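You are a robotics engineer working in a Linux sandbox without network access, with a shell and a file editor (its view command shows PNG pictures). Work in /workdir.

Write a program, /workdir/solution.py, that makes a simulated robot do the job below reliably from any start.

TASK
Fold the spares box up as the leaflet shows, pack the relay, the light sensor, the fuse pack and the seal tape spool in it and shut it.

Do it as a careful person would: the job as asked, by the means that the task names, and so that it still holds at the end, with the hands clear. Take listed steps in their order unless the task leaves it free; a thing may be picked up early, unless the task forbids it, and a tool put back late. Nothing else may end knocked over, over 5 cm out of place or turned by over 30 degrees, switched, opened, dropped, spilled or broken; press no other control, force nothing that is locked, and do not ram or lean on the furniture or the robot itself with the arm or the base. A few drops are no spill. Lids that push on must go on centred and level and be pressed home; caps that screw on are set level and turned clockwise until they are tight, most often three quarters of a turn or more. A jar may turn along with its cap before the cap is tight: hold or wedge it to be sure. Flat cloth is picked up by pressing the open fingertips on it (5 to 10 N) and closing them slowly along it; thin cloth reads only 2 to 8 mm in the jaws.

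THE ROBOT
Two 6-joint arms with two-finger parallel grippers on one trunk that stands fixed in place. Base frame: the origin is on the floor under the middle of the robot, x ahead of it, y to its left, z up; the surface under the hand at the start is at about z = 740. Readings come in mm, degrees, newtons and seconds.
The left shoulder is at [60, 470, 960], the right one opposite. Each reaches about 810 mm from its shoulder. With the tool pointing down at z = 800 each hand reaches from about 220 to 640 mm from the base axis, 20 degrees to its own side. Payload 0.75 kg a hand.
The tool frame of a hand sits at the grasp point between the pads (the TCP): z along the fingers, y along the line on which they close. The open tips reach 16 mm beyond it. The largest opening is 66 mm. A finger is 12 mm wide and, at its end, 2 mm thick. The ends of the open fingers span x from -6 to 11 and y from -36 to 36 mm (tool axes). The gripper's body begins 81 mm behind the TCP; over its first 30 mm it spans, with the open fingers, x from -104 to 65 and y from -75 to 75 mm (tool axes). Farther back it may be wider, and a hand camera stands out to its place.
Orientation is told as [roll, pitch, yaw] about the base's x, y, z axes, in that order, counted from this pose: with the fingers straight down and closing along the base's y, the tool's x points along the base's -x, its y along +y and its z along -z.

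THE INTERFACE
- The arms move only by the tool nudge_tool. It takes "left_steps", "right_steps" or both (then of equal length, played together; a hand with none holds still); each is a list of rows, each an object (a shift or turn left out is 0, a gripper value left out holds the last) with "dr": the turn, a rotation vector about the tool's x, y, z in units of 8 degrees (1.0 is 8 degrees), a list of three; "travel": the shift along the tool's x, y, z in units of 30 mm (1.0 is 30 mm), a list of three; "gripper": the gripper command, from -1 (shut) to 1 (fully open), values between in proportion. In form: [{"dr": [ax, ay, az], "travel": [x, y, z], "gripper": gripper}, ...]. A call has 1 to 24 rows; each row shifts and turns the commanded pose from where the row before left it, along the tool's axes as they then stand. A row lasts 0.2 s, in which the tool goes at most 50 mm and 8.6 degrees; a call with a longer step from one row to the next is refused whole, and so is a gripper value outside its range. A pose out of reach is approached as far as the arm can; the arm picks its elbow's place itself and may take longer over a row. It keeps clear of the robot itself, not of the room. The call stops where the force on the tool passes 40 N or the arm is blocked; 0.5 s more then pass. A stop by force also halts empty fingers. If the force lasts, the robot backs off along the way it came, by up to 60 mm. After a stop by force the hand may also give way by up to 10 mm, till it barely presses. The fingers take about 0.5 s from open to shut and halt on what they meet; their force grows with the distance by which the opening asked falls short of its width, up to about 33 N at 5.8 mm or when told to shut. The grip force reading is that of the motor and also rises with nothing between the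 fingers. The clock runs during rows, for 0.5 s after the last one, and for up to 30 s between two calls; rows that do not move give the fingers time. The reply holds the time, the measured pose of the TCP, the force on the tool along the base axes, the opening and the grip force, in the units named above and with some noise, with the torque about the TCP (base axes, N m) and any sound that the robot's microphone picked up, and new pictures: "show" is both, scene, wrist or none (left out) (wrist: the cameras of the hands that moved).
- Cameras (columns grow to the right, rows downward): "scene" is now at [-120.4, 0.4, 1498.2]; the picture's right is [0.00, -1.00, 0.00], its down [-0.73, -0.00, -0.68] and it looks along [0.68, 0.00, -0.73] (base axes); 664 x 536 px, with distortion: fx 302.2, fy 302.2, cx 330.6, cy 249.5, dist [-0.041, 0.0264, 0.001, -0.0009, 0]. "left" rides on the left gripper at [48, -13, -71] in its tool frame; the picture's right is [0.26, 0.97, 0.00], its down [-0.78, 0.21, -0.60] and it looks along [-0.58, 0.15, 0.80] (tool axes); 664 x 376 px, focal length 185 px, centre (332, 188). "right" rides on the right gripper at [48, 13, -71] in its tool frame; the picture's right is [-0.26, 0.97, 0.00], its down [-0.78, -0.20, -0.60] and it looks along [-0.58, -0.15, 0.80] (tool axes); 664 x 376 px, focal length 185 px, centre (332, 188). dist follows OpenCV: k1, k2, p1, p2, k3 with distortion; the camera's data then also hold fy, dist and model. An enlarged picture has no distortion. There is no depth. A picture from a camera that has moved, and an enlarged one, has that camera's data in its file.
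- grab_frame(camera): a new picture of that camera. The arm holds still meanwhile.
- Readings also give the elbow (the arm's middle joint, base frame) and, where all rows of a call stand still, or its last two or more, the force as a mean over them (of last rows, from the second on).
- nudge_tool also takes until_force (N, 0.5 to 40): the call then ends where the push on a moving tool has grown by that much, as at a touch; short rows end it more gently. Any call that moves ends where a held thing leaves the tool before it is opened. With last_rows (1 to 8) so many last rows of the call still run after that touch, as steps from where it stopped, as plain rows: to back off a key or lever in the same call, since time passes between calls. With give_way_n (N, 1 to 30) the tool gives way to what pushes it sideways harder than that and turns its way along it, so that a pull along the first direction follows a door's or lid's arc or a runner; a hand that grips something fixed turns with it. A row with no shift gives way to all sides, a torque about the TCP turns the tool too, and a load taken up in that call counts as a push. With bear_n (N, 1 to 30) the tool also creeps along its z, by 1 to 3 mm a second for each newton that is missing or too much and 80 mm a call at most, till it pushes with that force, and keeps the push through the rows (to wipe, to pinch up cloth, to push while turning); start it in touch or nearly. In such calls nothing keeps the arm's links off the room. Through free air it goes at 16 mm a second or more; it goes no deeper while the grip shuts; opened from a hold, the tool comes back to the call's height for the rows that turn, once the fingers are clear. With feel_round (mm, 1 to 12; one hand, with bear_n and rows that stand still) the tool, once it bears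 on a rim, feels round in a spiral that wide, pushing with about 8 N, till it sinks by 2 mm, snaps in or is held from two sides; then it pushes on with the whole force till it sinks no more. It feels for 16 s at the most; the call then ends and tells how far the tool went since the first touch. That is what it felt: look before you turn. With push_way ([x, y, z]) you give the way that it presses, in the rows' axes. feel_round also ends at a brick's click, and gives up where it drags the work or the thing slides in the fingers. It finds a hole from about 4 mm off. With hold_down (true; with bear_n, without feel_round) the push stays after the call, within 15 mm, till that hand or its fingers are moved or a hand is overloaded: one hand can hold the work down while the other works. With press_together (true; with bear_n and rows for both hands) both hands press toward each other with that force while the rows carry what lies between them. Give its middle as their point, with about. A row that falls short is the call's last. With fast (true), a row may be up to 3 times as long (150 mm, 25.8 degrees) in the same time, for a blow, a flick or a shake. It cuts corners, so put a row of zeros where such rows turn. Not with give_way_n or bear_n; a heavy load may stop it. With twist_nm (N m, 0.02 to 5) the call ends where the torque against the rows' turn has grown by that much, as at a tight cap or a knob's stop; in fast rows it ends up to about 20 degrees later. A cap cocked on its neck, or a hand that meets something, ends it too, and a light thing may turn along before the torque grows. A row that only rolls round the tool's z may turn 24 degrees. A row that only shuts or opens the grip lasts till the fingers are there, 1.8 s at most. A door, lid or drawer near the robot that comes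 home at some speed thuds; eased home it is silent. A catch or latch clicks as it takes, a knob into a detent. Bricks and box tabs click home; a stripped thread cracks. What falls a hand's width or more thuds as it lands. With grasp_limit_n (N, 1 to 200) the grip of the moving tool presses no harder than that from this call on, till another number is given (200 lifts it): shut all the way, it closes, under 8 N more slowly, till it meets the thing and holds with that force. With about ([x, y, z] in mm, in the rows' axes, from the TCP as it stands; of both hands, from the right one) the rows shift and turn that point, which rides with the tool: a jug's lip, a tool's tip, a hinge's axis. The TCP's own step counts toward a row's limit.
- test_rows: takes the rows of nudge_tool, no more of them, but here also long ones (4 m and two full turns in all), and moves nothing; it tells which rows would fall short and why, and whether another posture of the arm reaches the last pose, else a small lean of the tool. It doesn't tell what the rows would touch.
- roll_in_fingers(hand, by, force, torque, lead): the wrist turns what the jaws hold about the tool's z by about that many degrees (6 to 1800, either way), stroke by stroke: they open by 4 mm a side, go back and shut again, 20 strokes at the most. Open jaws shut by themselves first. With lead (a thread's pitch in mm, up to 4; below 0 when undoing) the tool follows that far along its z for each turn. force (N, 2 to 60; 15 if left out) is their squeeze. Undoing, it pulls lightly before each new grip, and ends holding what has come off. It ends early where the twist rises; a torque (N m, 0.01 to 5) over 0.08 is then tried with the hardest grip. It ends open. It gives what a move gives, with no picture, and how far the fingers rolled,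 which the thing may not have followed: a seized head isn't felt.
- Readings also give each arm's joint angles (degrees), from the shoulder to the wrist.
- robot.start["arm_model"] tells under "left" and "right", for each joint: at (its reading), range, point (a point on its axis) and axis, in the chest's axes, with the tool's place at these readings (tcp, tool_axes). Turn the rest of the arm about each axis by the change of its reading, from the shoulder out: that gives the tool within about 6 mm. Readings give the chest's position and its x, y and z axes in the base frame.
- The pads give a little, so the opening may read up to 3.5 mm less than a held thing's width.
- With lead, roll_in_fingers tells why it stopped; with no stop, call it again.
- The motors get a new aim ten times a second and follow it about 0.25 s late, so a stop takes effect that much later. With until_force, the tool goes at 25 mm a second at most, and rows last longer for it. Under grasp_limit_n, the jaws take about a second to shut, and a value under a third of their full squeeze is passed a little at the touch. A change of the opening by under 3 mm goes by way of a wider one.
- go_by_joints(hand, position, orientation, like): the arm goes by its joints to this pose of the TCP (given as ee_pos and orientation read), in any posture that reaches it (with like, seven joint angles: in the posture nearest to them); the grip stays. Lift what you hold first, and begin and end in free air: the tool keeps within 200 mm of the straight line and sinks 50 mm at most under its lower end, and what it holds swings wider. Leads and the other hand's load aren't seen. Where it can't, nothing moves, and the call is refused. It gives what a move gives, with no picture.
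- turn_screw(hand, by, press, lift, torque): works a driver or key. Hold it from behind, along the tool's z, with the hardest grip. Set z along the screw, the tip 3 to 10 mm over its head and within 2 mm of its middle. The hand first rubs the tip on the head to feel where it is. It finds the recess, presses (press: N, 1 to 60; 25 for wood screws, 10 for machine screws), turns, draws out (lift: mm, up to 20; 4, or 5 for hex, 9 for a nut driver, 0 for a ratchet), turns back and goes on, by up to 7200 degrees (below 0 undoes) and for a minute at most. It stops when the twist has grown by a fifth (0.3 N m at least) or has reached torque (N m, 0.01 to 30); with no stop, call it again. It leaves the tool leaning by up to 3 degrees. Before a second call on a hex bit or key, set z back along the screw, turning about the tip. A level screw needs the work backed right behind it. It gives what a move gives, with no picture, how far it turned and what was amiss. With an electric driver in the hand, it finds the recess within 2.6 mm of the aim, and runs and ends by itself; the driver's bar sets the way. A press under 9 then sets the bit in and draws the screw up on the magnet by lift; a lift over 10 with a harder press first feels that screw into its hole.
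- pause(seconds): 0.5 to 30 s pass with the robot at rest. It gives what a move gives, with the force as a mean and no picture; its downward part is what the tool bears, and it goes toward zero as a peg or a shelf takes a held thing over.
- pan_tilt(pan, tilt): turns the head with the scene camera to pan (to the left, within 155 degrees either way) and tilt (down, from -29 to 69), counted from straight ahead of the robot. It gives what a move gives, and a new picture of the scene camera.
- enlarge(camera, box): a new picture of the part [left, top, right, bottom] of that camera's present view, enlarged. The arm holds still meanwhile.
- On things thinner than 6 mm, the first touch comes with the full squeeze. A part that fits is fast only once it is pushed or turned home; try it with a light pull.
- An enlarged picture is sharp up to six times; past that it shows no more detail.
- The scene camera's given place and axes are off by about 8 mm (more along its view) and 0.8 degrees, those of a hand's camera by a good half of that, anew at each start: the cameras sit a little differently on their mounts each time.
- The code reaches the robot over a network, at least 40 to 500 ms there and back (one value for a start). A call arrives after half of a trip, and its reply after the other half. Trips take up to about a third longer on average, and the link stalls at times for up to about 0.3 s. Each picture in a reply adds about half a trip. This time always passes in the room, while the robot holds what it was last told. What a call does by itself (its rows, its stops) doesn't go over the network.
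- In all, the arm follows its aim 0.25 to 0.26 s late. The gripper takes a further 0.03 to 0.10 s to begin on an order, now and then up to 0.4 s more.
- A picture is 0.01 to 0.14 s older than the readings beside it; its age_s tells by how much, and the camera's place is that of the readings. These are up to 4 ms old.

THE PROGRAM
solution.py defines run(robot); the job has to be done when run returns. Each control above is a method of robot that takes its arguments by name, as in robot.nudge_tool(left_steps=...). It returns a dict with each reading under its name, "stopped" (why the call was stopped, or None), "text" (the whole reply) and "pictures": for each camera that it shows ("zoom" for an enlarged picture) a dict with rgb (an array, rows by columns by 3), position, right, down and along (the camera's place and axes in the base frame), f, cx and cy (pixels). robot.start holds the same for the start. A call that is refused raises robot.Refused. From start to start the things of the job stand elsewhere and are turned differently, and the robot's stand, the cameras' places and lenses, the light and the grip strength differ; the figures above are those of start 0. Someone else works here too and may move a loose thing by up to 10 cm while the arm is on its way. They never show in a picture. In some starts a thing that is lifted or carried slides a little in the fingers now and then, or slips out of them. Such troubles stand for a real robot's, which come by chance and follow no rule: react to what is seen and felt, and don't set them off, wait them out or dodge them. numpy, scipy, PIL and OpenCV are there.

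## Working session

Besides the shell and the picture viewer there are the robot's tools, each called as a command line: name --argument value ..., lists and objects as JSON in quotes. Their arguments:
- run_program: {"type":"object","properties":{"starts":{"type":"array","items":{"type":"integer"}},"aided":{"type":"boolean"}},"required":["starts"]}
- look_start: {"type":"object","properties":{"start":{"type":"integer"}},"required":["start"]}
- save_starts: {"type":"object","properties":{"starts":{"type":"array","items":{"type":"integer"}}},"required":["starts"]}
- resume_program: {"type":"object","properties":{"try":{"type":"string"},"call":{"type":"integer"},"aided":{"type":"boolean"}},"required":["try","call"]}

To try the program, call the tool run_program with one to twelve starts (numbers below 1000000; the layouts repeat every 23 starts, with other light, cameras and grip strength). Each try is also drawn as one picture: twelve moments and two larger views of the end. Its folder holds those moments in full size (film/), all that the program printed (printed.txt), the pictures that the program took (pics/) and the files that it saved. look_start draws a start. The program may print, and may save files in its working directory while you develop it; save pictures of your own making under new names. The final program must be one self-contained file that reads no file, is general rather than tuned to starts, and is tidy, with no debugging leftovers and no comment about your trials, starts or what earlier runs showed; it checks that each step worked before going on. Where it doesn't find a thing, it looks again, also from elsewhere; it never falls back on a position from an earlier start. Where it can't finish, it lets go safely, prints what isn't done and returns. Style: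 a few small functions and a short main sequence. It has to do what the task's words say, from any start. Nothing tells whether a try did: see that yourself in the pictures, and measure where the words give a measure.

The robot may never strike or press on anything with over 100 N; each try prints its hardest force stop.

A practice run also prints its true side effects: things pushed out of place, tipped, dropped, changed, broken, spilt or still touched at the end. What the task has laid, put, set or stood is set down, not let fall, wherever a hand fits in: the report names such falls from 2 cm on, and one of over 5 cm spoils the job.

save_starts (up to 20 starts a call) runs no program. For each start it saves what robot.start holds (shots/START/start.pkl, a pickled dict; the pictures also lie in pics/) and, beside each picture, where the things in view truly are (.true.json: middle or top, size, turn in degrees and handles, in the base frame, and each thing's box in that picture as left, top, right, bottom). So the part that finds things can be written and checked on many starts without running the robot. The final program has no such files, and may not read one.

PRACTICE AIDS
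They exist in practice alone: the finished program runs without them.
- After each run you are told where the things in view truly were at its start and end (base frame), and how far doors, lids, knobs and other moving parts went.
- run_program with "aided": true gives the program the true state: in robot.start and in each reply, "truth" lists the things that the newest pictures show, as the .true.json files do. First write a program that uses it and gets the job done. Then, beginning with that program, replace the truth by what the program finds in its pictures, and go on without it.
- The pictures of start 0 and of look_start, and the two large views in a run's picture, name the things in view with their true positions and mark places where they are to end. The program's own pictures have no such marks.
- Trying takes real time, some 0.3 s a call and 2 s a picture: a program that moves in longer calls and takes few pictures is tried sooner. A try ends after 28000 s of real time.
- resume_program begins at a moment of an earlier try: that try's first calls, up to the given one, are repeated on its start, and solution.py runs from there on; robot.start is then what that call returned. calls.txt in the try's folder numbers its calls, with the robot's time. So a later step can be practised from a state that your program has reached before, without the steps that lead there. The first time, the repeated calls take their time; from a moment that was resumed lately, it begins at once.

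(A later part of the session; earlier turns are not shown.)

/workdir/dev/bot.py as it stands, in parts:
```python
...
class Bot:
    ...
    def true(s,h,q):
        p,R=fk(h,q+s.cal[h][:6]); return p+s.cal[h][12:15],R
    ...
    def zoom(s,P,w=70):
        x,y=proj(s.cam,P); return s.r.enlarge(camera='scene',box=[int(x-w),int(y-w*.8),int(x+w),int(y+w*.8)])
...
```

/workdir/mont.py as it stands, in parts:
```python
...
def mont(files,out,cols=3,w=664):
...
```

```bash
cd /workdir; cat dev/fold.py
```

```text
class Job:
    def __init__(s,b):
        s.b=b; s.look()
    def look(s):
        c,B=s.b.box(); s.c=c; s.B=B*[-np.sign(B[0,0]),1,1]
        s.F,s.K=('left','right') if B[1,1]<0 else ('right','left')
    def at(s,p,z,x,side=None,gap=0,low=None,F=Z3):
        R=aim(s.B@z,s.B@x); k=0 if side is None else np.sign(R[:,1]@s.B@side)
        if low is None: low=5 if abs(R[2,0])<.1 else 11 if R[2,0]<0 else -1
        return s.c+s.B@p-R@V(low,k*gap/2,0),R,s.B@F
    def go(s,h,*w,**k): s.b.move(**{h:list(w)},**k)
    def work(s,h,*w,share=.5,**k):
        "move one hand while the holding hand braces against its level force"
        o=s.K if h==s.F else s.F; p,R=s.b.goal[o]; f=V(0,0,s.b.F[o][2])
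        s.b.move(**{h:list(w),o:[(p,R,f-share*V(1,1,0)*x[2]) for x in w]},**k)
    def trace(s,h,ways,gain=.7,most=15,tag=None,gaps=None,**k):
        "follow poses one by one, learning the force that keeps the tip on them"
        b=s.b; d=np.zeros(3)
        for i,(p,R,F) in enumerate(ways):
            if gaps: k['grip']={h:(G(gaps[i]),G(gaps[i+1]))}
            F=F+d; F=F*min(1,most/(np.linalg.norm(F)+1e-6)); d=F-ways[i][2]; s.work(h,(p,R,F),**k)
            J=jac(h,b.des[h])[:3]; c=gain*np.linalg.solve(J*GIVE@J.T/57296+.3*np.eye(3),p-b.pose(h)[0]); d=d+c*min(1,4/np.linalg.norm(c))
            if tag: s.say(f'{tag}{i} ff{(s.B.T@F).round().astype(int)}',h)
    def press(s,h,f):
        for i in range(4):
            e=f-s.b.last[h+'_contact_force'][2]
            if abs(e)<1.5: break
            s.go(h,(*s.b.goal[h],s.b.F[h]-V(0,0,e)),hold=1)
    def reach(s,h,*ways,rise=80,grip=None):
        "go above the first pose with the wrist turned so that all poses can be reached"
        b=s.b; p,R=ways[0][:2]; top=(p+V(0,0,rise),R); best=None
        for flip in (0,1):
            q=ik(h,*top)
            if flip: q=V(*q[:3],q[3]-180*np.sign(q[3]),-q[4],q[5]-180*np.sign(q[5]))
            Q=[q]
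            for w in ways: Q.append(ik(h,*w[:2],Q[-1]))
            Q=np.array(Q); room=min((Q-LO).min(),(HI-Q).min(),15)-3*flip
            if best is None or room>best[0]: best=room,q
        q=best[1]
        if q[4]*b.des[h][4]<0:
            b.sync(h,*top,q)
            if grip is not None: s.go(h,top,grip=grip)
        else:
            s.go(h,top,grip=grip,free=q,step=35,turn=7)
            if np.linalg.norm(b.pose(h)[0]-top[0])>7: print('resync',h,b.pose(h)[0]-top[0]); b.sync(h,*top,q)
    def angle(s,n):
        s.b.last=s.b.r.pause(seconds=.5) if n not in s.b.truth() else s.b.last
        return s.b.truth().get(n,{}).get('now',0)
    def name(s,k): return 'right' if (k>0)==(s.F=='left') else 'left'
    def changed(s):
        w=s.b.ang().split(); old=getattr(s,'old',[]); s.old=w; return ' '.join((w[:4] if w[:4]!=old[:4] else [])+[x for x in w[4:] if x not in old])
    def up(s,h,d=70,**k):
        p,R=s.b.goal[h]; s.go(h,(p+V(0,0,d),R),**k)
    def say(s,t,h=None,only=''):
        if getattr(s,'mute',0): return
        o=t
        if h: p,R=s.b.pose(h); o+=f" e{(s.B.T@(p-s.b.goal[h][0])).round().astype(int)} F{(s.B.T@s.b.last[h+'_contact_force']).round().astype(int)}"
        print(' '.join((o+' '+s.changed()).split())); pickle.dump(s.b.log,open('log.pkl','wb'))
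def G(mm): return mm/33-1
def down(tilt,az):
    "direction tilted from straight down towards azimuth az (0: +u, 90: +v)"
    return Rz(az)@Ry(-tilt)@V(0,0,-1)
DOWN=V(0,0,-1); U=V(1,0,0); VV=V(0,1,0)
def hold(j,h,u,v,tilt,az,gap=0,f=26,top=80):
    z=down(tilt,az); P=lambda w,f=0:j.at(V(u,v,w),z,DOWN,F=V(0,0,-f))
    j.reach(h,P(3),grip=G(gap),rise=top); j.go(h,P(12),step=20); j.go(h,P(4),P(3,f*.6),step=5); j.press(h,f)
def release(j,h,d=80):
    p,R=j.b.goal[h]; j.go(h,(p,R),(p+V(0,0,d),R),step=20)
def pry(j,h,edge,N,top,T,lifted):
    "lift a flat panel by friction on its cut edge, so that it stays a little off the table"
    b=j.b
    for n in range(4):
        j.go(h,edge(0,out=6,w=10),step=20); j.go(h,edge(0,out=5,w=2),edge(0,-1,out=5),step=3); w=np.clip(b.pose(h)[0][2]-b.goal[h][0][2],-2,2)
        j.work(h,edge(0,out=4,w=w-.2),edge(0,0,3,w=w-.2),edge(0,0,N,w=w-.2),step=2,hold=1)
        j.work(h,edge(0,.5,N,w=w+2),step=1)
        j.work(h,*[edge(top*k,T*k,N) for k in (.4,.7,1)],step=3,hold=4); j.say('lift',h)
        j.work(h,edge(top,T/2,2),edge(top,out=8),step=5); j.say('off',h)
        if lifted(): return
        N+=1.5
    raise Exception('edge does not lift')
def side(j,s,be=12,ga=30,v=-35):
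    h=j.F; x=U*s; S=V(s,1,1); z=S*(Ry(be)@down(ga,90))
    def pad(th,T=0,N=0,out=0,w=0,r=48,deep=0):
        p=V(86.6+out,v,1.5+w)+Ry(-th)@V(r,0,-1.5)+deep*V(-np.sin(np.radians(be)),0,-1)
        return j.at(S*p,z,-VV,x,66,F=S*(Ry(-th)@V(-N,0,T)))
    j.reach(h,pad(0,out=5),pad(160),grip=1); pry(j,h,pad,11,20,5,lambda:j.angle(j.name(s)+' side')>1.5); j.go(h,pad(0,out=5,w=1.5),step=5)
    j.work(h,pad(0,-1,out=4),pad(0,-1,5,out=-1),pad(12,3,7,deep=3),pad(24,5,7,deep=4),pad(36,5,4,deep=6),step=4); j.say('second',h)
    j.trace(h,[pad(55,4,2,deep=10),pad(75,4,r=38),pad(95,4,r=38),pad(115,4,r=38),pad(130,5,r=38),pad(142,6,r=38),pad(152,8,r=38),pad(160,9,r=38),pad(160,9,r=38)],step=6,tag='t')
    j.b.last=j.b.r.pause(seconds=8); j.say('flat',h); j.b.snap(h)
    j.work(h,pad(145,4,r=38),pad(120,2,r=38),pad(100,r=38),pad(80,out=8),step=12); j.up(h,70); j.say('done',h)
def ear(j,s,e,top=162,ga=27,gap=50):
    h=j.F if e<0 else j.K; S=V(s,-e,1)
    def pad(a,T=0,r=42,w=15,out=0):
        y=np.clip(a,0,90); N=Rz(-a)@U; c=Rz(a-y)@U; be=np.interp(a,(0,90,140),(8,0,-20))
        p=V(86.6,-68.2,w)+Rz(-a)@V(1.5+6*abs(c[1])+out,-r,0)
        return j.at(S*p,S*(Ry(be)@down(ga,90)),S*(Rz(-y)@-VV),S*(Rz(-y)@U),gap,low=5,F=-S*N*T)
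    st=pad(-40,out=8,r=38)
    j.reach(h,st,pad(45),pad(90),pad(top),grip=G(gap),rise=60); j.go(h,st,step=15)
    j.work(h,pad(-10,1),pad(20,2),pad(50,2),step=12); j.say('e50',h)
    j.trace(h,[pad(a,2.5) for a in (80,105,130,150,top,top)],step=10,most=7,tag='e')
    j.b.last=j.b.r.pause(seconds=4); j.say('flat',h)
    j.work(h,pad(140,1),pad(115),pad(95),pad(90,out=10),step=12); j.up(h,70); j.say('done',h)
def wall(j,h,u=86.6,v=0,w=26,f=0):
    return j.at(V(u,v,w),down(25,90 if h==j.F else -90),DOWN,low=5,F=V(0,0,-f))
def take_side(j,h,v=0):
    j.reach(h,wall(j,h,v=v),grip=G(44),rise=60); j.go(h,wall(j,h,v=v),step=12); j.go(h,wall(j,h,v=v),grip=-1,hold=3); j.say(f"took {j.b.last[h+'_finger_gap']}",h)
def rise(j,th,T=0,r=84,w=0,gap=0,u=0): return j.at(V(u,-71.6,1.5+w)+Rx(-th)@V(0,-r,-4),down(np.interp(th,(0,90),(35,25)),90),U,VV,gap,F=Rx(-th)@V(0,0,T))
def raise_front(j):
    h=j.F; k=j.K; take_side(j,k,-20); j.reach(h,rise(j,0,r=125,w=12,u=55),grip=-1,rise=60); j.go(h,rise(j,0,r=125,w=12,u=55),step=15)
    j.go(k,wall(j,k,v=-20,w=62),step=8); j.say('lifted',k); j.b.zoom(j.c,70)
    j.go(h,rise(j,0,r=86,w=12,u=55),step=8); j.b.move(**{h:[rise(j,18,1,u=55)],k:[wall(j,k,v=-20,f=6)]},step=5); j.say('down',k)
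    j.b.move(**{h:[rise(j,32,3,u=55),rise(j,45,3,u=55)],k:[wall(j,k,v=-20,f=8)]*2},step=6,hold=4); j.say('bent',k); j.b.zoom(j.c,70)
    j.b.move(**{h:[rise(j,30,u=55),rise(j,15,u=55),rise(j,0,r=92,w=8,u=55)],k:[wall(j,k,v=-20,f=2)]*3},step=10); j.go(k,wall(j,k,v=-20),grip=G(40),hold=2); j.up(k,60); j.say('free',k)
def front(j):
    h=j.F; x=U
    def over(ph,gap,T=0,r=32):
        p=V(0,-71.6,49.5)+Rx(-min(ph*.8,90))@V(0,0,6.8)+Rx(-ph)@V(0,-1.5-2*max(0,np.cos(np.radians(ph))),r)
        return j.at(p,down(np.interp(ph,(30,90,120),(25,5,0)),90),x,VV,gap,low=5,F=Rx(-ph)@V(0,T,0))
    j.go(h,rise(j,0,r=92,w=8),step=12); j.work(h,rise(j,15,1),rise(j,30,2),rise(j,45,2),step=10)
    j.work(h,rise(j,65,2,gap=50),grip={h:(-1,G(50))},step=6); j.say('rise',h)
    j.trace(h,[rise(j,85,2,gap=50),over(25,50,3),over(50,50,4),over(70,50,5),over(90,50,6)],step=8,tag='o')
    way=((105,46,7),(120,39,7),(135,33,5))
    j.trace(h,[over(*w) for w in way],gaps=[50]+[w[1] for w in way],step=8,tag='p',most=10)
    P=lambda w,f=0,v=-68.2:j.at(V(0,v,w),DOWN,U,low=5,F=V(0,0,-f))
    j.work(h,P(14,3,-62),step=5); j.work(h,P(10,6),grip={h:-1},step=5,hold=4); j.say(f"shut {j.b.last[h+'_finger_gap']}",h)
def shift(j,c1,yaw1,f=7):
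    b=j.b; c,B=j.c,j.B; y0=yaw_of(B); dy=(yaw1-y0+180)%360-180; pts={j.F:V(0,-90,3),j.K:V(0,180,3)}
    def at(h,t,w=0,f=0,go=0):
        P=lambda t:c+(c1-c)*t+Rz(dy*t)@B@pts[h]; d=P(t+.01)-P(t); d=d/np.linalg.norm(d); m=P(.5)-SH[h]
        az=np.degrees(np.arctan2(m[1],m[0])); az+=.3*(np.sign(az)*90-az); R=lean(az+dy*(t-.5),25)
        return P(t)+V(0,0,w)-R@V(11,0,0),R,V(0,0,-f)+d*f*.4*go
    def both(*a,**k): b.move(**{h:[at(h,*x) for x in a] for h in HANDS},**k)
    both((0,80),grip=-1,free=True,step=35); both((0,10),step=20); both((0,1),(0,0,f),step=5); j.say('press',j.F); j.say('press',j.K)
    both((0,0,f,1),*[(t,0,f,1) for t in np.linspace(0,1,5)[1:]],(1,0,f),step=8); j.say('drag',j.F); j.say('drag',j.K)
    both((1,2),(1,20),(1,80),step=15)
def crease(j,h,name,o,out_,along,width,top=160,be=12,ga=30,N=11,wait=8):
    "o: point on the hinge; out_: way from the hinge to the edge; along: way the fingers lean"
    M=np.stack([out_,along,V(0,0,1)],1); z=M@(Ry(be)@down(ga,90)); R=width-10
    def pad(th,T=0,N=0,out=0,w=0,r=width,deep=0):
        p=V(out,0,1.5+w)+Ry(-th)@V(r,0,-1.5)+deep*V(-np.sin(np.radians(be)),0,-1)
        return j.at(o+M@p,z,-along,out_,66,F=M@(Ry(-th)@V(-N,0,T)))
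    j.reach(h,pad(0,out=5),pad(top),grip=1); pry(j,h,pad,N,20,5,lambda:j.angle(name)>1.5); j.go(h,pad(0,out=5,w=1.5),step=5)
    j.work(h,pad(0,-1,out=4),pad(0,-1,5,out=-1),pad(12,3,7,deep=3),pad(24,5,7,deep=4),pad(36,5,4,deep=6),step=4); j.say('second',h)
    way=[pad(55,4,2,deep=10)]+[pad(a,4+max(0,a-120)/9,r=R) for a in (75,95,115,130,142,152,160) if a<top]+[pad(top,4+max(0,top-120)/9,r=R)]*2
    j.trace(h,way,step=6)
    j.b.last=j.b.r.pause(seconds=wait); j.say('flat',h)
    j.work(h,*[pad(top-d,T,r=R) for d,T in ((15,4),(40,2),(60,0))],pad(top/2-5,out=8),step=12); j.up(h,70); j.say('done',h)
def carry(j,c1,dyaw):
    h=j.F; P=lambda w:j.at(V(0,-68.2,w),DOWN,U,low=5)
    j.reach(h,P(25),grip=G(44),rise=60); j.go(h,P(25),step=12); j.go(h,P(25),grip=-1,hold=3); j.go(h,P(28))
    j.c=c1; j.B=Rz(dyaw)@j.B; j.go(h,P(28),P(24),step=12); j.go(h,P(24),grip=G(44),hold=3); j.up(h,70); j.say('carried',h); j.look()
def swing(p,bw,lh=0):
    "a point of the lid, with the back wall and the lid turned up"
    H=V(0,71.6,1.5); L=V(0,48,0); return H+Rx(bw)@(L+Rx(lh)@(p-H-L))
def rim(j,back=0,F=0):
    z=down(50,180); return j.at(V(48,-68.2,31)-z*back,z,DOWN,low=5,F=V(0,0,-F))
def raise_lid(j):
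    h=j.K; f=j.F
    j.reach(f,rim(j,50),rim(j),grip=G(44),rise=40); j.go(f,rim(j,50),rim(j),step=12); j.go(f,rim(j),grip=-1,hold=3); j.c=j.c+V(0,0,3); j.go(f,rim(j))
    j.c=V(410,10,743); j.go(f,rim(j),step=12); j.c[2]=740; j.go(f,rim(j),rim(j,0,10)); j.look()
    W=lambda a:j.at(swing(V(82,195,22),a),Rx(a*.9)@down(35,-90),VV,low=5)
    j.reach(h,W(0),grip=G(44),rise=60); j.go(h,W(0),step=12); j.go(h,W(0),grip=-1,hold=3); j.say(f"took {j.b.last[h+'_finger_gap']}",h)
    j.go(h,W(15),W(30),W(45),W(55),step=10,hold=5); j.say('lifted',h); j.go(h,W(40),W(30),step=10); j.go(h,W(30),grip=G(44),hold=3); j.up(h,80); j.say('left',h)
def shut(j):
    h=j.K; f=j.F
    def push(bw,lh,r,T=0,out=0,t=40): return j.at(swing(V(0,119.6+r,-1.5-out),bw,lh),down(t,-90),DOWN,F=Rx(bw+lh)@V(0,0,T))
    j.go(h,push(25,0,185,out=-40),grip=-1,step=20); j.go(h,push(7,0,175),push(7,0,118),push(20,0,118),step=12)
    j.go(h,push(40,0,120,1),push(60,0,118,1),push(80,0,110,1),push(90,0,100,2),step=12); j.say('up',h)
    j.go(h,push(90,15,100,3),push(90,30,100,2),push(90,45,100,2),step=8); j.say('over',h)
    P=lambda w,v,F=0:j.at(V(0,v,w),down(55,90),DOWN,low=-1,F=V(0,F,0))
    j.go(f,rim(j),grip=G(22),hold=3); j.go(f,rim(j,60),step=10); j.go(f,P(100,-130),grip=-1,free=True); j.go(f,P(68,-100),step=12); j.say('stop',f)
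    j.go(h,push(90,55,100,2),push(90,66,100,2),step=5); j.say('l66',h); j.go(f,P(67,-70),P(67,-54,2),step=5); j.say('tuck',f); j.b.zoom(j.c+V(0,0,40),50)
    j.go(h,push(86,76,100,2),push(86,81,100,2),step=5); j.say('in',h); j.go(f,P(67,-95),step=10); j.go(f,P(40,-95),P(40,-74),step=10); j.say('back',f)
    for lh in (84,90): j.go(h,push(90,lh,100,3),step=5); j.say(f'l{lh}',h)
    j.go(h,push(90,90,100,8),hold=2); j.say('pressed',h); j.b.zoom(j.c+V(0,0,30),50)
    j.b.last=j.b.r.pause(seconds=5); j.go(f,P(45,-100),P(130,-130)); release(j,h,90); j.say('free'); j.b.last=j.b.r.pause(seconds=10); j.say('later'); j.b.zoom(j.c+V(0,0,30),50)
```

```bash
cd /workdir; for f in 14 15 18 19 20 21; do echo "## e$f"; cat dev/e$f.py; done; echo; cat mock.py; cat col.py; cat mont.py; cat top.py; cat ov.py
```

```text
## e14
def run(robot):
    b=Bot(robot,STATE); j=Job(b); release(j,j.K,20); hold(j,j.K,0,10,42,-90,top=20); j.say('held',j.K)
    side(j,1,10,30); j.look(); side(j,-1,8,42); b.zoom(j.c,90); b.save()
## e15
def park(j,h,e):
    j.go(h,j.at(V(0,e*190,170),down(25,-90*e),DOWN),free=True,step=35)
def run(robot):
    b=Bot(robot,STATE); j=Job(b)
    for s in (-1,1): release(j,j.K,20); hold(j,j.K,-32*s,35,38,-90,f=20,top=20); ear(j,s,-1); j.look()
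    release(j,j.K); park(j,j.K,1)
    for s in (1,-1):
        if s<0: release(j,j.F,20)
        hold(j,j.F,-32*s,-22,35,90,f=20,top=80 if s>0 else 20); ear(j,s,1); j.look()
    b.zoom(j.c,90); b.save()
## e18
def run(robot):
    b=Bot(robot,STATE); j=Job(b); release(j,j.K,70); raise_front(j); j.look(); hold(j,j.K,0,36,43,-90); b.save('raised')
    front(j); b.zoom(j.c,90); b.save()
## e19
def run(robot):
    b=Bot(robot,STATE); j=Job(b); h=j.F; front(j)
    def A(t):
        T=b.truth(); print(t,b.last[h+'_finger_gap'],[T.get(n,{}).get('now',0) for n in ('front wall','wall top','inner wall','left front ear','right front ear')],(j.B.T@(b.pose(h)[0]-j.c)))
    P=lambda w,f=0,v=-68.2,u=0,t=0:j.at(V(u,v,w),down(t,90),U,low=5,F=V(0,0,-f))
    A('shut'); j.go(h,P(6,3),grip=G(24),hold=3); A('open'); j.go(h,P(6,3),grip=-1,hold=3); A('shut2')
    j.go(h,P(6,3,t=-8),hold=2); A('t-8'); j.go(h,P(6,3,t=8),hold=2); A('t8'); j.go(h,P(6,3,-70)); j.go(h,P(6),grip=G(24),hold=3); A('open')
    j.go(h,P(6,u=20),grip=G(24)); j.go(h,P(6,3,u=20),grip=-1,hold=3); A('shut20');  j.go(h,P(6,u=20),grip=G(24),hold=3); A('open')
    j.go(h,P(70,v=-72)); j.go(h,P(60,v=-67),grip=-1,hold=2)
    for f in (5,12,20): j.go(h,P(52,f,-66.5),hold=2); A('top')
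    release(j,h,60); A('off'); b.zoom(j.c+j.B@V(0,-60,20),30); b.save('home')
## e20
def run(robot):
    b=Bot(robot,STATE); j=Job(b); h=j.F; j.say('start')
    if j.angle('front wall')<85: return
    release(j,j.K,110); j.reach(j.K,j.at(V(0,200,90),down(25,-90),DOWN))
    carry(j,V(420,150,740),2)
    j.go(h,j.at(V(0,100,130),down(40,90),DOWN),step=30,free=True); hold(j,h,0,150,42,90,top=60); j.look(); b.save('lidheld')
    for s in (1,-1): crease(j,j.K,j.name(s)+' lid wing',V(82*s,205,0),U*s,-VV,40,ga=38,top=155); j.look()
    b.zoom(j.c+j.B@V(0,100,0),90); b.save()
## e21
def run(robot):
    b=Bot(robot,STATE); j=Job(b); h=j.F; j.mute=1
    if j.angle('left lid wing')<85: return
    crease(j,j.K,j.name(1)+' lid wing',V(82,205,0),U,-VV,40,ga=38,top=162); j.look()
    release(j,h,20); hold(j,h,-25,150,45,90,top=20); j.look()
    crease(j,j.K,'lid flap',V(35,252.7,0),VV,-U,39,ga=22,top=135,wait=2); release(j,h,120); j.go(j.K,j.at(V(0,300,170),down(25,-90),DOWN),free=True,step=35); j.look(); b.save('flap')
    raise_lid(j); b.save('lid'); j.mute=0; j.say('raised'); shut(j); b.save()

import sys,pickle,numpy as np,builtins,os
src=open('solution.py').read(); exec(src)
GIVE=GIVE*0; lag=lambda *a:np.zeros(6); import copy; S0=copy.deepcopy(STATE); S0['cmd']={h:fk(h,S0['des'][h]) for h in HANDS}
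if 'F' in S0: S0['F']={h:Z3 for h in HANDS}
def body(h,q,gap):
    p,R=fk(h,q); g=gap/2; P,_,_=frames(h,q)
    S=[(5,s*(g+1),0,0) for s in(1,-1)]+[(x,s*(g+10),-51,10) for s in(1,-1) for x in(-8,14)]+[(0,y,-112,16) for y in(-59,-30,0,30,59)]+[(-83,0,-116,22),(-50,0,-135,15),(48,-13 if h=='left' else 13,-90,12),(0,0,-150,32),(0,0,-190,30)]
    S=np.array(S,float); C=p+S[:,:3]@R.T
    return np.r_[C,[P[3]+(P[2]-P[3])*t for t in(0,.2,.4)]],np.r_[S[:,3],35,30,30]
class Fake:
    class Refused(Exception): pass
    def __init__(s,box):
        s.boxp=box; s.cmd={h:STATE['cmd'][h] for h in HANDS}; s.q={h:STATE['des'][h] for h in HANDS}; s.gap={h:66 for h in HANDS}; s.t=0; s.lastw={}; s.start=s.rd()
    def rd(s):
        r=dict(t=s.t,stopped=None,text='t:',pictures={},truth=[dict(name='spares box',centre=[*s.boxp[:2],741],yaw=s.boxp[2],tilt=0)])
        for h in HANDS:
            q=s.q[h]+lag(h,s.q[h],0); p,R=fk(h,q); r.update({h+'_ee_pos':p-R@TIP,h+'_orientation':rpy(R),h+'_joint angles':np.insert(q*SG[h],2,0),h+'_contact_force':np.zeros(3),h+'_wrist_torque':np.zeros(3),h+'_finger_gap':s.gap[h],h+'_finger_force':0})
        return r
    def warn(s,k,t):
        import traceback; st=[f for f in traceback.extract_stack() if f.filename=='<string>' and f.name not in('go','move','reach','up','sync')][-1]
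        if s.lastw.get(k,(-9,))[0]<s.t-1.5: out('WARN',st.name,k,' '.join(str(t).replace('np.float64','').replace('np.int64','').split()),'|',src.split('\n')[st.lineno-1].strip()[:40])
        s.lastw[k]=(s.t,)
    def check(s):
        Bd={h:body(h,s.q[h],s.gap[h]) for h in HANDS}
        for h in HANDS:
            C,r=Bd[h]; q=s.q[h]
            if (C[2:,2]-r[2:]).min()<744: s.warn(h+' table',((C[2:,2]-r[2:]).min().round(),(C[2:,2]-r[2:]).argmin()+2))
            m=(C[:,2]-r<835)&(C[:,0]-r<210)
            if m.any(): s.warn(h+' platform',C[m][0])
            if (C[:,0]+r).max()>600: s.warn(h+' far',(C[:,0]+r).max().round())
            if abs(q[4])<8: s.warn(h+' singular',q)
        d=np.linalg.norm(Bd['left'][0][:,None]-Bd['right'][0],axis=2)-Bd['left'][1][:,None]-Bd['right'][1]
        if d.min()<8: s.warn('hands',(d.min().round(),np.unravel_index(d.argmin(),d.shape)))
    def nudge_tool(s,**k):
        rows={h:k[h+'_steps'] for h in HANDS if h+'_steps' in k}
        for i in range(len(next(iter(rows.values())))):
            for h in rows:
                w=rows[h][i]; p,R=s.cmd[h]; tr=V(*w.get('travel',(0,0,0)))*30; dr=V(*w.get('dr',(0,0,0)))*8
                if np.linalg.norm(tr)>50 or np.linalg.norm(dr)>8.6: s.warn('row',(tr,dr))
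                Q=R@rotv(dr); s.cmd[h]=(p-R@TIP+R@tr+Q@TIP,Q); q=ik(h,*s.cmd[h],s.q[h])
                if q is None: s.warn('reach',s.cmd[h][0])
                else: s.q[h]=q
                if 'gripper' in w: s.gap[h]=33*(w['gripper']+1)
            s.t+=.2; s.check()
        s.t+=1; return s.rd()
    def go_by_joints(s,hand,position,orientation,like):
        R=ori(orientation); s.cmd[hand]=(V(*position)+R@TIP,R); s.q[hand]=ik(hand,*s.cmd[hand],np.delete(like,2)*SG[hand]); s.t+=4; s.check(); return s.rd()
    def pause(s,seconds): s.t+=seconds; return s.rd()
out=print
for n in ('snap','zoom','save'): setattr(Bot,n,lambda *a,**k:None)
Job.angle=lambda s,n:90
_look=Job.look
Job.look=lambda s:None if hasattr(s,'c') else _look(s)
for box in eval(sys.argv[1]) if len(sys.argv)>1 else [(421,35,173)]:
    builtins.print=lambda *a,**k:None
    STATE=copy.deepcopy(S0); f=Fake(box)
    try: run(f); out('ok',box,round(f.t))
    except Exception as e:
        import traceback; out('FAIL',box,repr(e),[(t.name,src.split('\n')[t.lineno-1].strip()[:70]) for t in traceback.extract_tb(e.__traceback__) if t.filename=='<string>' and t.name not in('go','move','up','solve','run')])
import pickle,json,numpy as np,cv2,glob
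np.set_printoptions(precision=2,suppress=True,linewidth=200)
S={}; crops=[]; zs=set()
for n in list(range(20))+list(range(23,43)):
    s=pickle.load(open(f'shots/{n}/start.pkl','rb'))
    for cam in ('scene','left','right'):
        rgb=s['pictures'][cam]['rgb'].astype('f4'); b=rgb[...,2]; white=np.median(rgb[b>=np.percentile(b,90)],0); x=rgb/white
        hsv=cv2.cvtColor(x.astype('f4'),cv2.COLOR_RGB2HSV)
        for t in json.load(open(f'shots/{n}/pics/000_{cam}.true.json'))['things']:
            if t['name']=='spares box': zs.add(t['foot_top_z'][0])
            if t['name'] in('relay','light sensor','fuse pack','seal tape spool','spares box'):
                l,tp,r,bt=t['box']; h=hsv[tp:bt,l:r].reshape(-1,3); h=h[(h[:,1]>.3)&(h[:,2]>.15)]
                if len(h)>40:
                    h[:,0]=(h[:,0]+60)%360-60; S.setdefault((t['name'],cam=='scene'),[]).append(np.r_[np.percentile(h,[20,50,80],axis=0).T.ravel()])
                if cam!='scene' and t['name']!='spares box' and r-l>32 and len(h)>400:
                    cx,cy=(l+r)//2,(tp+bt)//2; c=s['pictures'][cam]['rgb'][max(cy-35,0):cy+35,max(cx-35,0):cx+35]
                    crops.append((t['name'],cv2.resize(c,(175,175),interpolation=cv2.INTER_CUBIC)))
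print(zs)
for k,v in sorted(S.items()): v=np.array(v); print(k,len(v),'\n  lo',np.percentile(v,3,0),'\n  hi',np.percentile(v,97,0))
rows=[[c for n,c in crops if n==k][:6] for k in ('relay','light sensor','fuse pack','seal tape spool')]
cv2.imwrite('pics/m.png',np.vstack([np.hstack(r+[np.zeros((175,175,3),'u1')]*(6-len(r))) for r in rows])[...,::-1])
import sys,glob
from PIL import Image, ImageDraw
def mont(files,out,cols=3,w=664):
    ims=[Image.open(f).convert('RGB') for f in files]
    ims=[i.resize((w,int(i.height*w/i.width)),Image.LANCZOS) for i in ims]
    rows=[ims[i:i+cols] for i in range(0,len(ims),cols)]
    H=sum(max(i.height for i in r) for r in rows)
    W=Image.new('RGB',(w*min(cols,len(ims)),H)); y=0;k=0
    for r in rows:
        for j,i in enumerate(r):
            W.paste(i,(j*w,y)); ImageDraw.Draw(W).text((j*w+3,y+3),files[k].split('/')[-1],fill=(255,255,0)); k+=1
        y+=max(i.height for i in r)
    W.save(out)
if __name__=='__main__':
    run=sorted(glob.glob('runs/*'))[-1] if sys.argv[1]=='last' else glob.glob('runs/'+sys.argv[1]+'*')[0]
    cols=int(sys.argv[2]); w=int(sys.argv[3])
    fs=[f for f in sorted(glob.glob(run+'/pics/*.png')) if '/000_' not in f]
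    if len(sys.argv)>4: fs=eval('fs['+sys.argv[4]+']') if ':' in sys.argv[4] else [fs[int(i)] for i in sys.argv[4].split(',')]
    print(run,len(fs)); mont(fs,'pics/m.png',cols,w)
import pickle,json,numpy as np,cv2,sys
def rect(c,z=740,S=.3):
    x,y=np.meshgrid(np.arange(850,150,-1/S),np.arange(650,-650,-1/S),indexing='ij')
    P=np.stack([x,y,np.full_like(x,z)],-1)-c['position']; d=P@c['along']; a=P@c['right']/d; b=P@c['down']/d
    k=c.get('dist',np.zeros(5)); r=a*a+b*b; g=1+k[0]*r+k[1]*r*r
    return cv2.remap(c['rgb'],(a*g*c['f']+c['cx']).astype('f4'),(b*g*c['f']+c['cy']).astype('f4'),cv2.INTER_CUBIC)
ims=[]
for n in range(20):
    s=pickle.load(open(f'shots/{n}/start.pkl','rb')); o=rect(s['pictures']['scene']).copy()
    for x in (250,300,600,650,700): cv2.line(o,(0,int((850-x)*.3)),(12,int((850-x)*.3)),(255,0,0))
    cv2.putText(o,str(n),(15,15),0,.5,(255,255,0)); ims.append(o)
cv2.imwrite('pics/m.png',np.vstack([np.hstack(ims[i:i+4]) for i in range(0,20,4)])[...,::-1])
import json,glob,pickle,numpy as np
from PIL import Image
ims=[]
for s in range(20):
    d=pickle.load(open(f'shots/{s}/start.pkl','rb'))
    T={}
    for c in ['scene','left','right']:
        for t in json.load(open(f'shots/{s}/pics/000_{c}.true.json'))['things']: T[t['name']]=t
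    print(s, d['chest position'], d['head pan, tilt'], d['pictures']['scene']['position'], d['pictures']['scene']['f'], d['left_ee_pos'], d['right_ee_pos'])
    for n,t in T.items():
        if not n.startswith('spares box ') or n.endswith('inside'): print('    ',n,t.get('centre',t.get('top')),t['size'],t['yaw'])
    im=Image.fromarray(d['pictures']['scene']['rgb']).crop((170,130,500,380)).resize((495,375),Image.LANCZOS)
    ims.append(im)
for k in range(2):
    W=Image.new('RGB',(495*4,375*3))
    for i,im in enumerate(ims[k*12:k*12+12]): W.paste(im,((i%4)*495,(i//4)*375))
    W.save(f'pics/ov{k}.png')
```

View /workdir/start0/pics/000_scene.png

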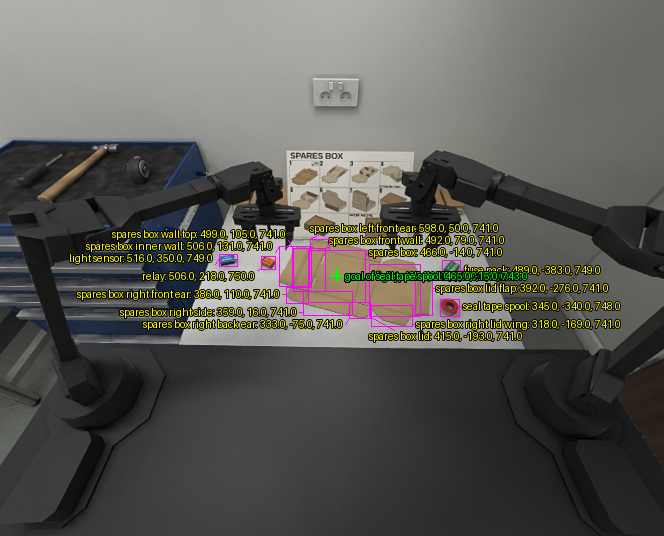

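```bash
cd /workdir; sed -i "s/if t\['name'\] in('relay'/if 'box' in t and t['name'] in('relay'/" col.py; python3 col.py; python3 - <<'E'
import json
for t in json.load(open('/workdir/shots/19/pics/000_scene.true.json'))['things']:
    if t['name'] in ('spares box','relay','spares box lid','spares box front wall','seal tape spool') or 'inside' in t['name']: print(t)
print([t['name'] for t in json.load(open('/workdir/shots/19/pics/000_scene.true.json'))['things']])
E
for r in runs/0[2-5]*; do echo -n "$(basename $r):$(ls $r/pics | grep -c 'zoom.png') "; done
```

```text
{740.0}
('fuse pack', False) 49 
  lo [131.86 135.28 137.47   0.32   0.35   0.37   0.25   0.32   0.38] 
  hi [140.83 142.32 143.35   0.37   0.42   0.45   0.45   0.5    0.55]
('fuse pack', True) 39 
  lo [131.4  137.01 139.83   0.32   0.35   0.39   0.25   0.41   0.49] 
  hi [140.33 141.73 143.26   0.36   0.4    0.44   0.34   0.54   0.61]
('light sensor', False) 50 
  lo [103.17 219.07 220.85   0.35   0.43   0.55   0.3    0.4    0.46] 
  hi [221.47 222.75 225.08   0.49   0.61   0.71   0.76   0.87   1.02]
('light sensor', True) 37 
  lo [217.85 218.84 220.27   0.38   0.47   0.55   0.37   0.7    0.89] 
  hi [219.57 220.39 224.9    0.45   0.58   0.65   0.74   0.93   1.14]
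('relay', False) 55 
  lo [16.66 18.63 19.87  0.36  0.42  0.51  0.42  0.57  0.71] 
  hi [21.37 24.41 26.1   0.63  0.73  0.81  0.83  0.99  1.09]
('relay', True) 40 
  lo [20.79 22.49 23.41  0.45  0.58  0.69  0.44  0.83  0.98] 
  hi [23.03 24.2  25.41  0.56  0.66  0.75  0.8   1.    1.14]
('seal tape spool', False) 50 
  lo [0.81 1.38 1.89 0.44 0.57 0.65 0.35 0.6  0.65] 
  hi [2.02 2.6  3.95 0.66 0.77 0.78 0.65 0.83 0.91]
('seal tape spool', True) 39 
  lo [0.91 1.49 1.91 0.46 0.62 0.68 0.48 0.64 0.7 ] 
  hi [1.73 2.42 3.48 0.57 0.69 0.73 0.63 0.77 0.84]
('spares box', False) 78 
  lo [33.74 34.75 35.44  0.33  0.34  0.34  0.69  0.74  0.78] 
  hi [35.49 36.28 37.02  0.35  0.36  0.37  0.85  0.88  0.9 ]
('spares box', True) 40 
  lo [34.12 34.98 35.61  0.32  0.33  0.34  0.77  0.83  0.86] 
  hi [35.51 36.19 37.02  0.34  0.35  0.36  0.94  0.97  1.  ]
{'name': 'spares box', 'centre': [421.0, 35.0, 741.0], 'size': [173.0, 143.0, 3.0], 'yaw': 173.0, 'tilt': 0, 'foot_top_z': [740.0, 743.0], 'box': [297, 268, 360, 328]}
{'name': 'relay', 'centre': [395.0, 363.0, 750.0], 'size': [43.0, 27.0, 21.0], 'yaw': -28.0, 'tilt': 0, 'foot_top_z': [740.0, 761.0], 'box': [197, 288, 216, 306]}
{'name': 'spares box inside', 'top': [421.0, 33.0, 743.0], 'size': [146.0, 106.0], 'yaw': 173.0}
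{'name': 'seal tape spool', 'centre': [447.0, -420.0, 748.0], 'size': [50.0, 50.0, 17.0], 'yaw': -107.0, 'tilt': 0, 'foot_top_z': [740.0, 757.0], 'box': [487, 284, 509, 302]}
{'name': 'spares box front wall', 'centre': [433.0, 130.0, 741.0], 'moves': 'turns', 'axis': [0.99, -0.12, 0.0], 'pivot': [430.0, 106.0, 741.0], 'now': -0.0, 'shut_open': [90.0, 0.0], 'box': [278, 265, 311, 319]}
['spares box', 'relay', 'spares box inside', 'light sensor', 'fuse pack', 'seal tape spool', 'spares box right front ear', 'spares box wall top', 'spares box inner wall', 'spares box front wall', 'spares box right side', 'spares box left front ear', 'spares box left side', 'spares box right back ear', 'spares box back wall', 'spares box right lid wing']
020_start19:13 021_start19:1 022_start19:1 023_start19:0 024_start19:1 025_start19:2 026_start19:1 027_start19:1 028_start19:1 029_start19:0 030_start19:1 031_start19:1 032_start19:1 033_start19:2 034_start19:3 035_start19:0 036_start19:0 037_start19:0 038_start19:0 039_start19:0 040_start19:0 041_start19:0 042_start19:4 043_start19:5 044_start19:2 045_start19:1 046_start19:2 047_start19:4 048_start19:4 049_start19:4 050_start19:4 051_start19:4 ls: cannot access 'runs/029_start19/pics': No such file or directory
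ls: cannot access 'runs/035_start19/pics': No such file or directory
ls: cannot access 'runs/036_start19/pics': No such file or directory
ls: cannot access 'runs/037_start19/pics': No such file or directory
ls: cannot access 'runs/038_start19/pics': No such file or directory
ls: cannot access 'runs/039_start19/pics': No such file or directory
ls: cannot access 'runs/040_start19/pics': No such file or directory
ls: cannot access 'runs/041_start19/pics': No such file or directory
```

View /workdir/pics/m.png

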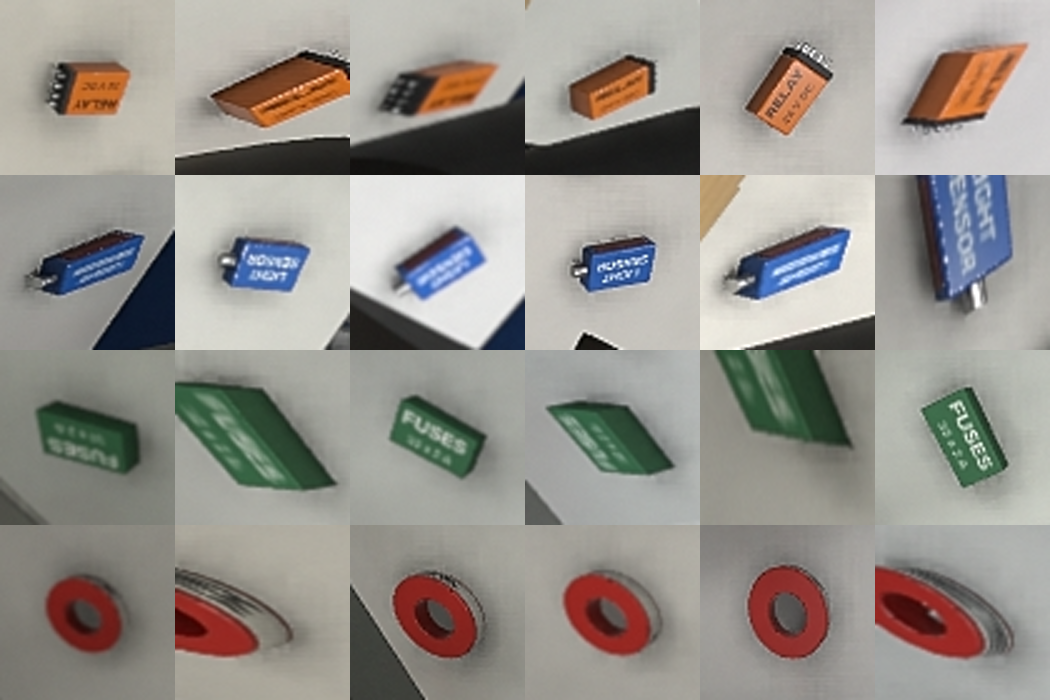

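```bash
cd /workdir; python3 - <<'E'
from mont import mont
import glob
fs=[]
for r,ix in (('031',[0]),('034',[-1]),('042',[-2,-1]),('045',[0]),('046',[-1]),('051',[0,-1])):
    f=sorted(glob.glob(f'runs/{r}*/pics/*zoom.png')); fs+=[f[i] for i in ix]
print(fs); mont(fs,'pics/m.png',4,450)
E
cat runs/051*/pics/$(ls runs/051*/pics | grep zoom.json | head -1); python3 -c "
import pickle;s=pickle.load(open('shots/19/start.pkl','rb'));print(s.keys());print({k:(v if k!='rgb' else v.shape) for k,v in s['pictures']['scene'].items()})"
```

```text
['runs/031_start19/pics/118_zoom.png', 'runs/034_start19/pics/236_zoom.png', 'runs/042_start19/pics/243_zoom.png', 'runs/042_start19/pics/248_zoom.png', 'runs/045_start19/pics/262_zoom.png', 'runs/046_start19/pics/324_zoom.png', 'runs/051_start19/pics/327_zoom.png', 'runs/051_start19/pics/419_zoom.png']
{"position": [-121.1, 6.0, 1498.2], "right": [0.069, -0.9976, 0.0001], "down": [-0.7315, -0.0506, -0.68], "along": [0.6784, 0.0469, -0.7332], "f": 1256.6, "cx": 337.5, "cy": 107.4, "age_s": 0.028}dict_keys(['stopped', 'text', 't', 'left_ee_pos', 'left_orientation', 'left_contact_force', 'left_wrist_torque', 'left_finger_gap', 'left_finger_force', 'left_joint angles', 'left_elbow', 'right_ee_pos', 'right_orientation', 'right_contact_force', 'right_wrist_torque', 'right_finger_gap', 'right_finger_force', 'right_joint angles', 'right_elbow', 'chest position', 'chest axes', 'head pan, tilt', 'pictures', 'arm_model'])
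{'position': array([-120.5,    6. , 1498.3]), 'right': array([ 0.069 , -0.9976,  0.    ]), 'down': array([-0.7317, -0.0506, -0.6797]), 'along': array([ 0.6781,  0.0469, -0.7335]), 'f': 342.6, 'cx': 330.6, 'cy': 249.5, 'fy': 342.6, 'dist': array([-0.041 ,  0.0264,  0.001 , -0.0009,  0.    ]), 'model': 'radial', 'age_s': 0.02, 'rgb': (536, 664, 3)}
```

View /workdir/pics/m.png

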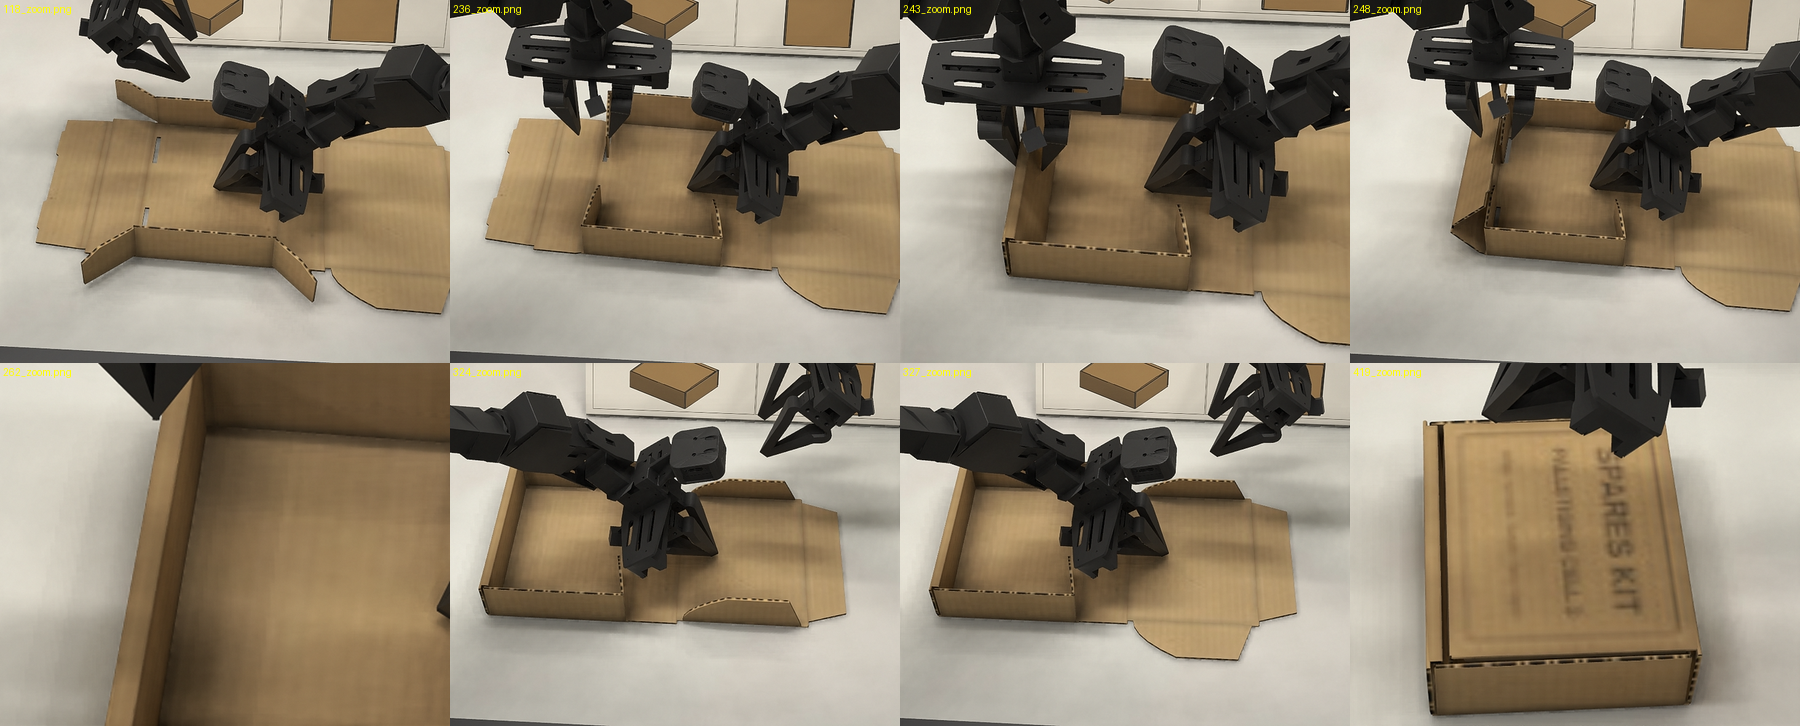

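```bash
cd /workdir; cat > lay.py <<'E'
import json,pickle,numpy as np
L={}
for s in range(20):
    T={}
    for k in (s,s+23):
      for c in ['scene','left','right']:
        for t in json.load(open(f'shots/{k}/pics/000_{c}.true.json'))['things']:
            if t['name'] in('spares box','relay','light sensor','fuse pack','seal tape spool'): T.setdefault((t['name'],k),(*[int(v) for v in t['centre'][:2]],int(t['yaw'])))
    L[s]={n:T.get((n,s),T.get((n,s+23))) for n in('spares box','relay','light sensor','fuse pack','seal tape spool')}
    d=pickle.load(open(f'shots/{s}/start.pkl','rb'))
    print(s,*L[s].values(),'|',T.get(('spares box',s+23)),d['chest position'][2],d['head pan, tilt'],round(d['pictures']['scene']['f']))
pickle.dump(L,open('lay.pkl','wb'))
E
python3 lay.py; python3 top.py
```

```text
0 (466, -14, 164) (506, 218, 64) (516, 350, -75) (489, -383, 138) (345, -340, 47) | (466, -14, 164) 960.1 [0.2, 47.2] 302
1 (460, -54, -157) (669, 371, 37) (434, 329, -173) (682, -374, 170) (372, -359, -41) | (460, -54, -157) 959.9 [4.5, 47.3] 366
2 (457, 67, 166) (401, 311, -75) (487, 387, 1) (388, -372, -128) (557, -294, -43) | (457, 67, 166) 959.9 [2.0, 56.7] 279
3 (408, -30, 7) (418, 323, -177) (662, 258, 22) (433, -308, 10) (562, -346, 73) | (408, -30, 7) 960.0 [6.8, 54.0] 331
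4 (431, -57, 143) (568, 263, 136) (529, 327, -22) (594, -271, 169) (383, -414, -24) | (431, -57, 143) 960.0 [-7.6, 44.3] 320
5 (423, 49, 173) (259, 255, 104) (550, 319, -127) (306, -318, 38) (436, -391, -22) | (423, 49, 173) 959.9 [-11.1, 46.7] 301
6 (439, -125, 156) (328, 253, 129) (509, 300, 53) (642, -409, -171) (527, -374, -13) | (439, -125, 156) 959.9 [-11.5, 49.9] 318
7 (415, -57, -163) (479, 344, -91) (326, 323, -82) (364, -365, 154) (501, -415, -161) | (415, -57, -163) 960.1 [0.4, 55.9] 331
8 (437, 13, 144) (442, 285, -103) (508, 362, 4) (405, -330, -114) (586, -300, -44) | (437, 13, 144) 959.9 [-12.6, 60.7] 268
9 (469, 86, 149) (366, 324, 112) (654, 343, 145) (595, -365, -83) (375, -349, 9) | (469, 86, 149) 960.0 [5.5, 39.4] 316
10 (433, -15, -148) (362, 213, -139) (464, 378, -33) (479, -332, 163) (385, -316, 149) | (433, -15, -148) 960.1 [-3.7, 57.4] 336
11 (414, 5, 163) (508, 255, 112) (640, 257, -124) (353, -353, -75) (621, -285, 146) | (414, 5, 163) 960.0 [-9.6, 49.4] 294
12 (407, 50, -162) (303, 290, 164) (389, 335, -69) (549, -311, -9) (321, -372, 14) | (407, 50, -162) 960.0 [-9.4, 51.1] 356
13 (413, 71, 158) (401, 355, 63) (482, 299, -78) (361, -273, 26) (518, -309, -46) | (413, 71, 158) 960.0 [0.4, 53.2] 356
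14 (441, 60, -172) (364, 315, -6) (571, 279, 104) (523, -368, -173) (412, -331, -111) | (441, 60, -172) 960.2 [9.6, 60.0] 298
15 (408, -40, -152) (467, 246, -125) (611, 371, 123) (330, -331, 8) (582, -360, 39) | (408, -40, -152) 960.0 [-3.2, 43.8] 309
16 (453, 89, 168) (302, 342, -121) (267, 260, 42) (407, -278, 84) (479, -380, -108) | (453, 89, 168) 960.0 [2.9, 50.2] 300
17 (448, 21, -159) (523, 423, 92) (561, 229, 103) (667, -216, 149) (640, -307, 106) | (448, 21, -159) 959.9 [6.9, 42.3] 314
18 (378, -135, 34) (360, 236, 7) (615, 314, 77) (635, -327, 28) (370, -454, 42) | (378, -135, 34) 959.9 [-12.8, 58.6] 298
19 (421, 35, 173) (395, 363, -28) (548, 375, -155) (286, -350, 38) (447, -420, -107) | (421, 35, 173) 960.0 [4.0, 47.2] 343
```

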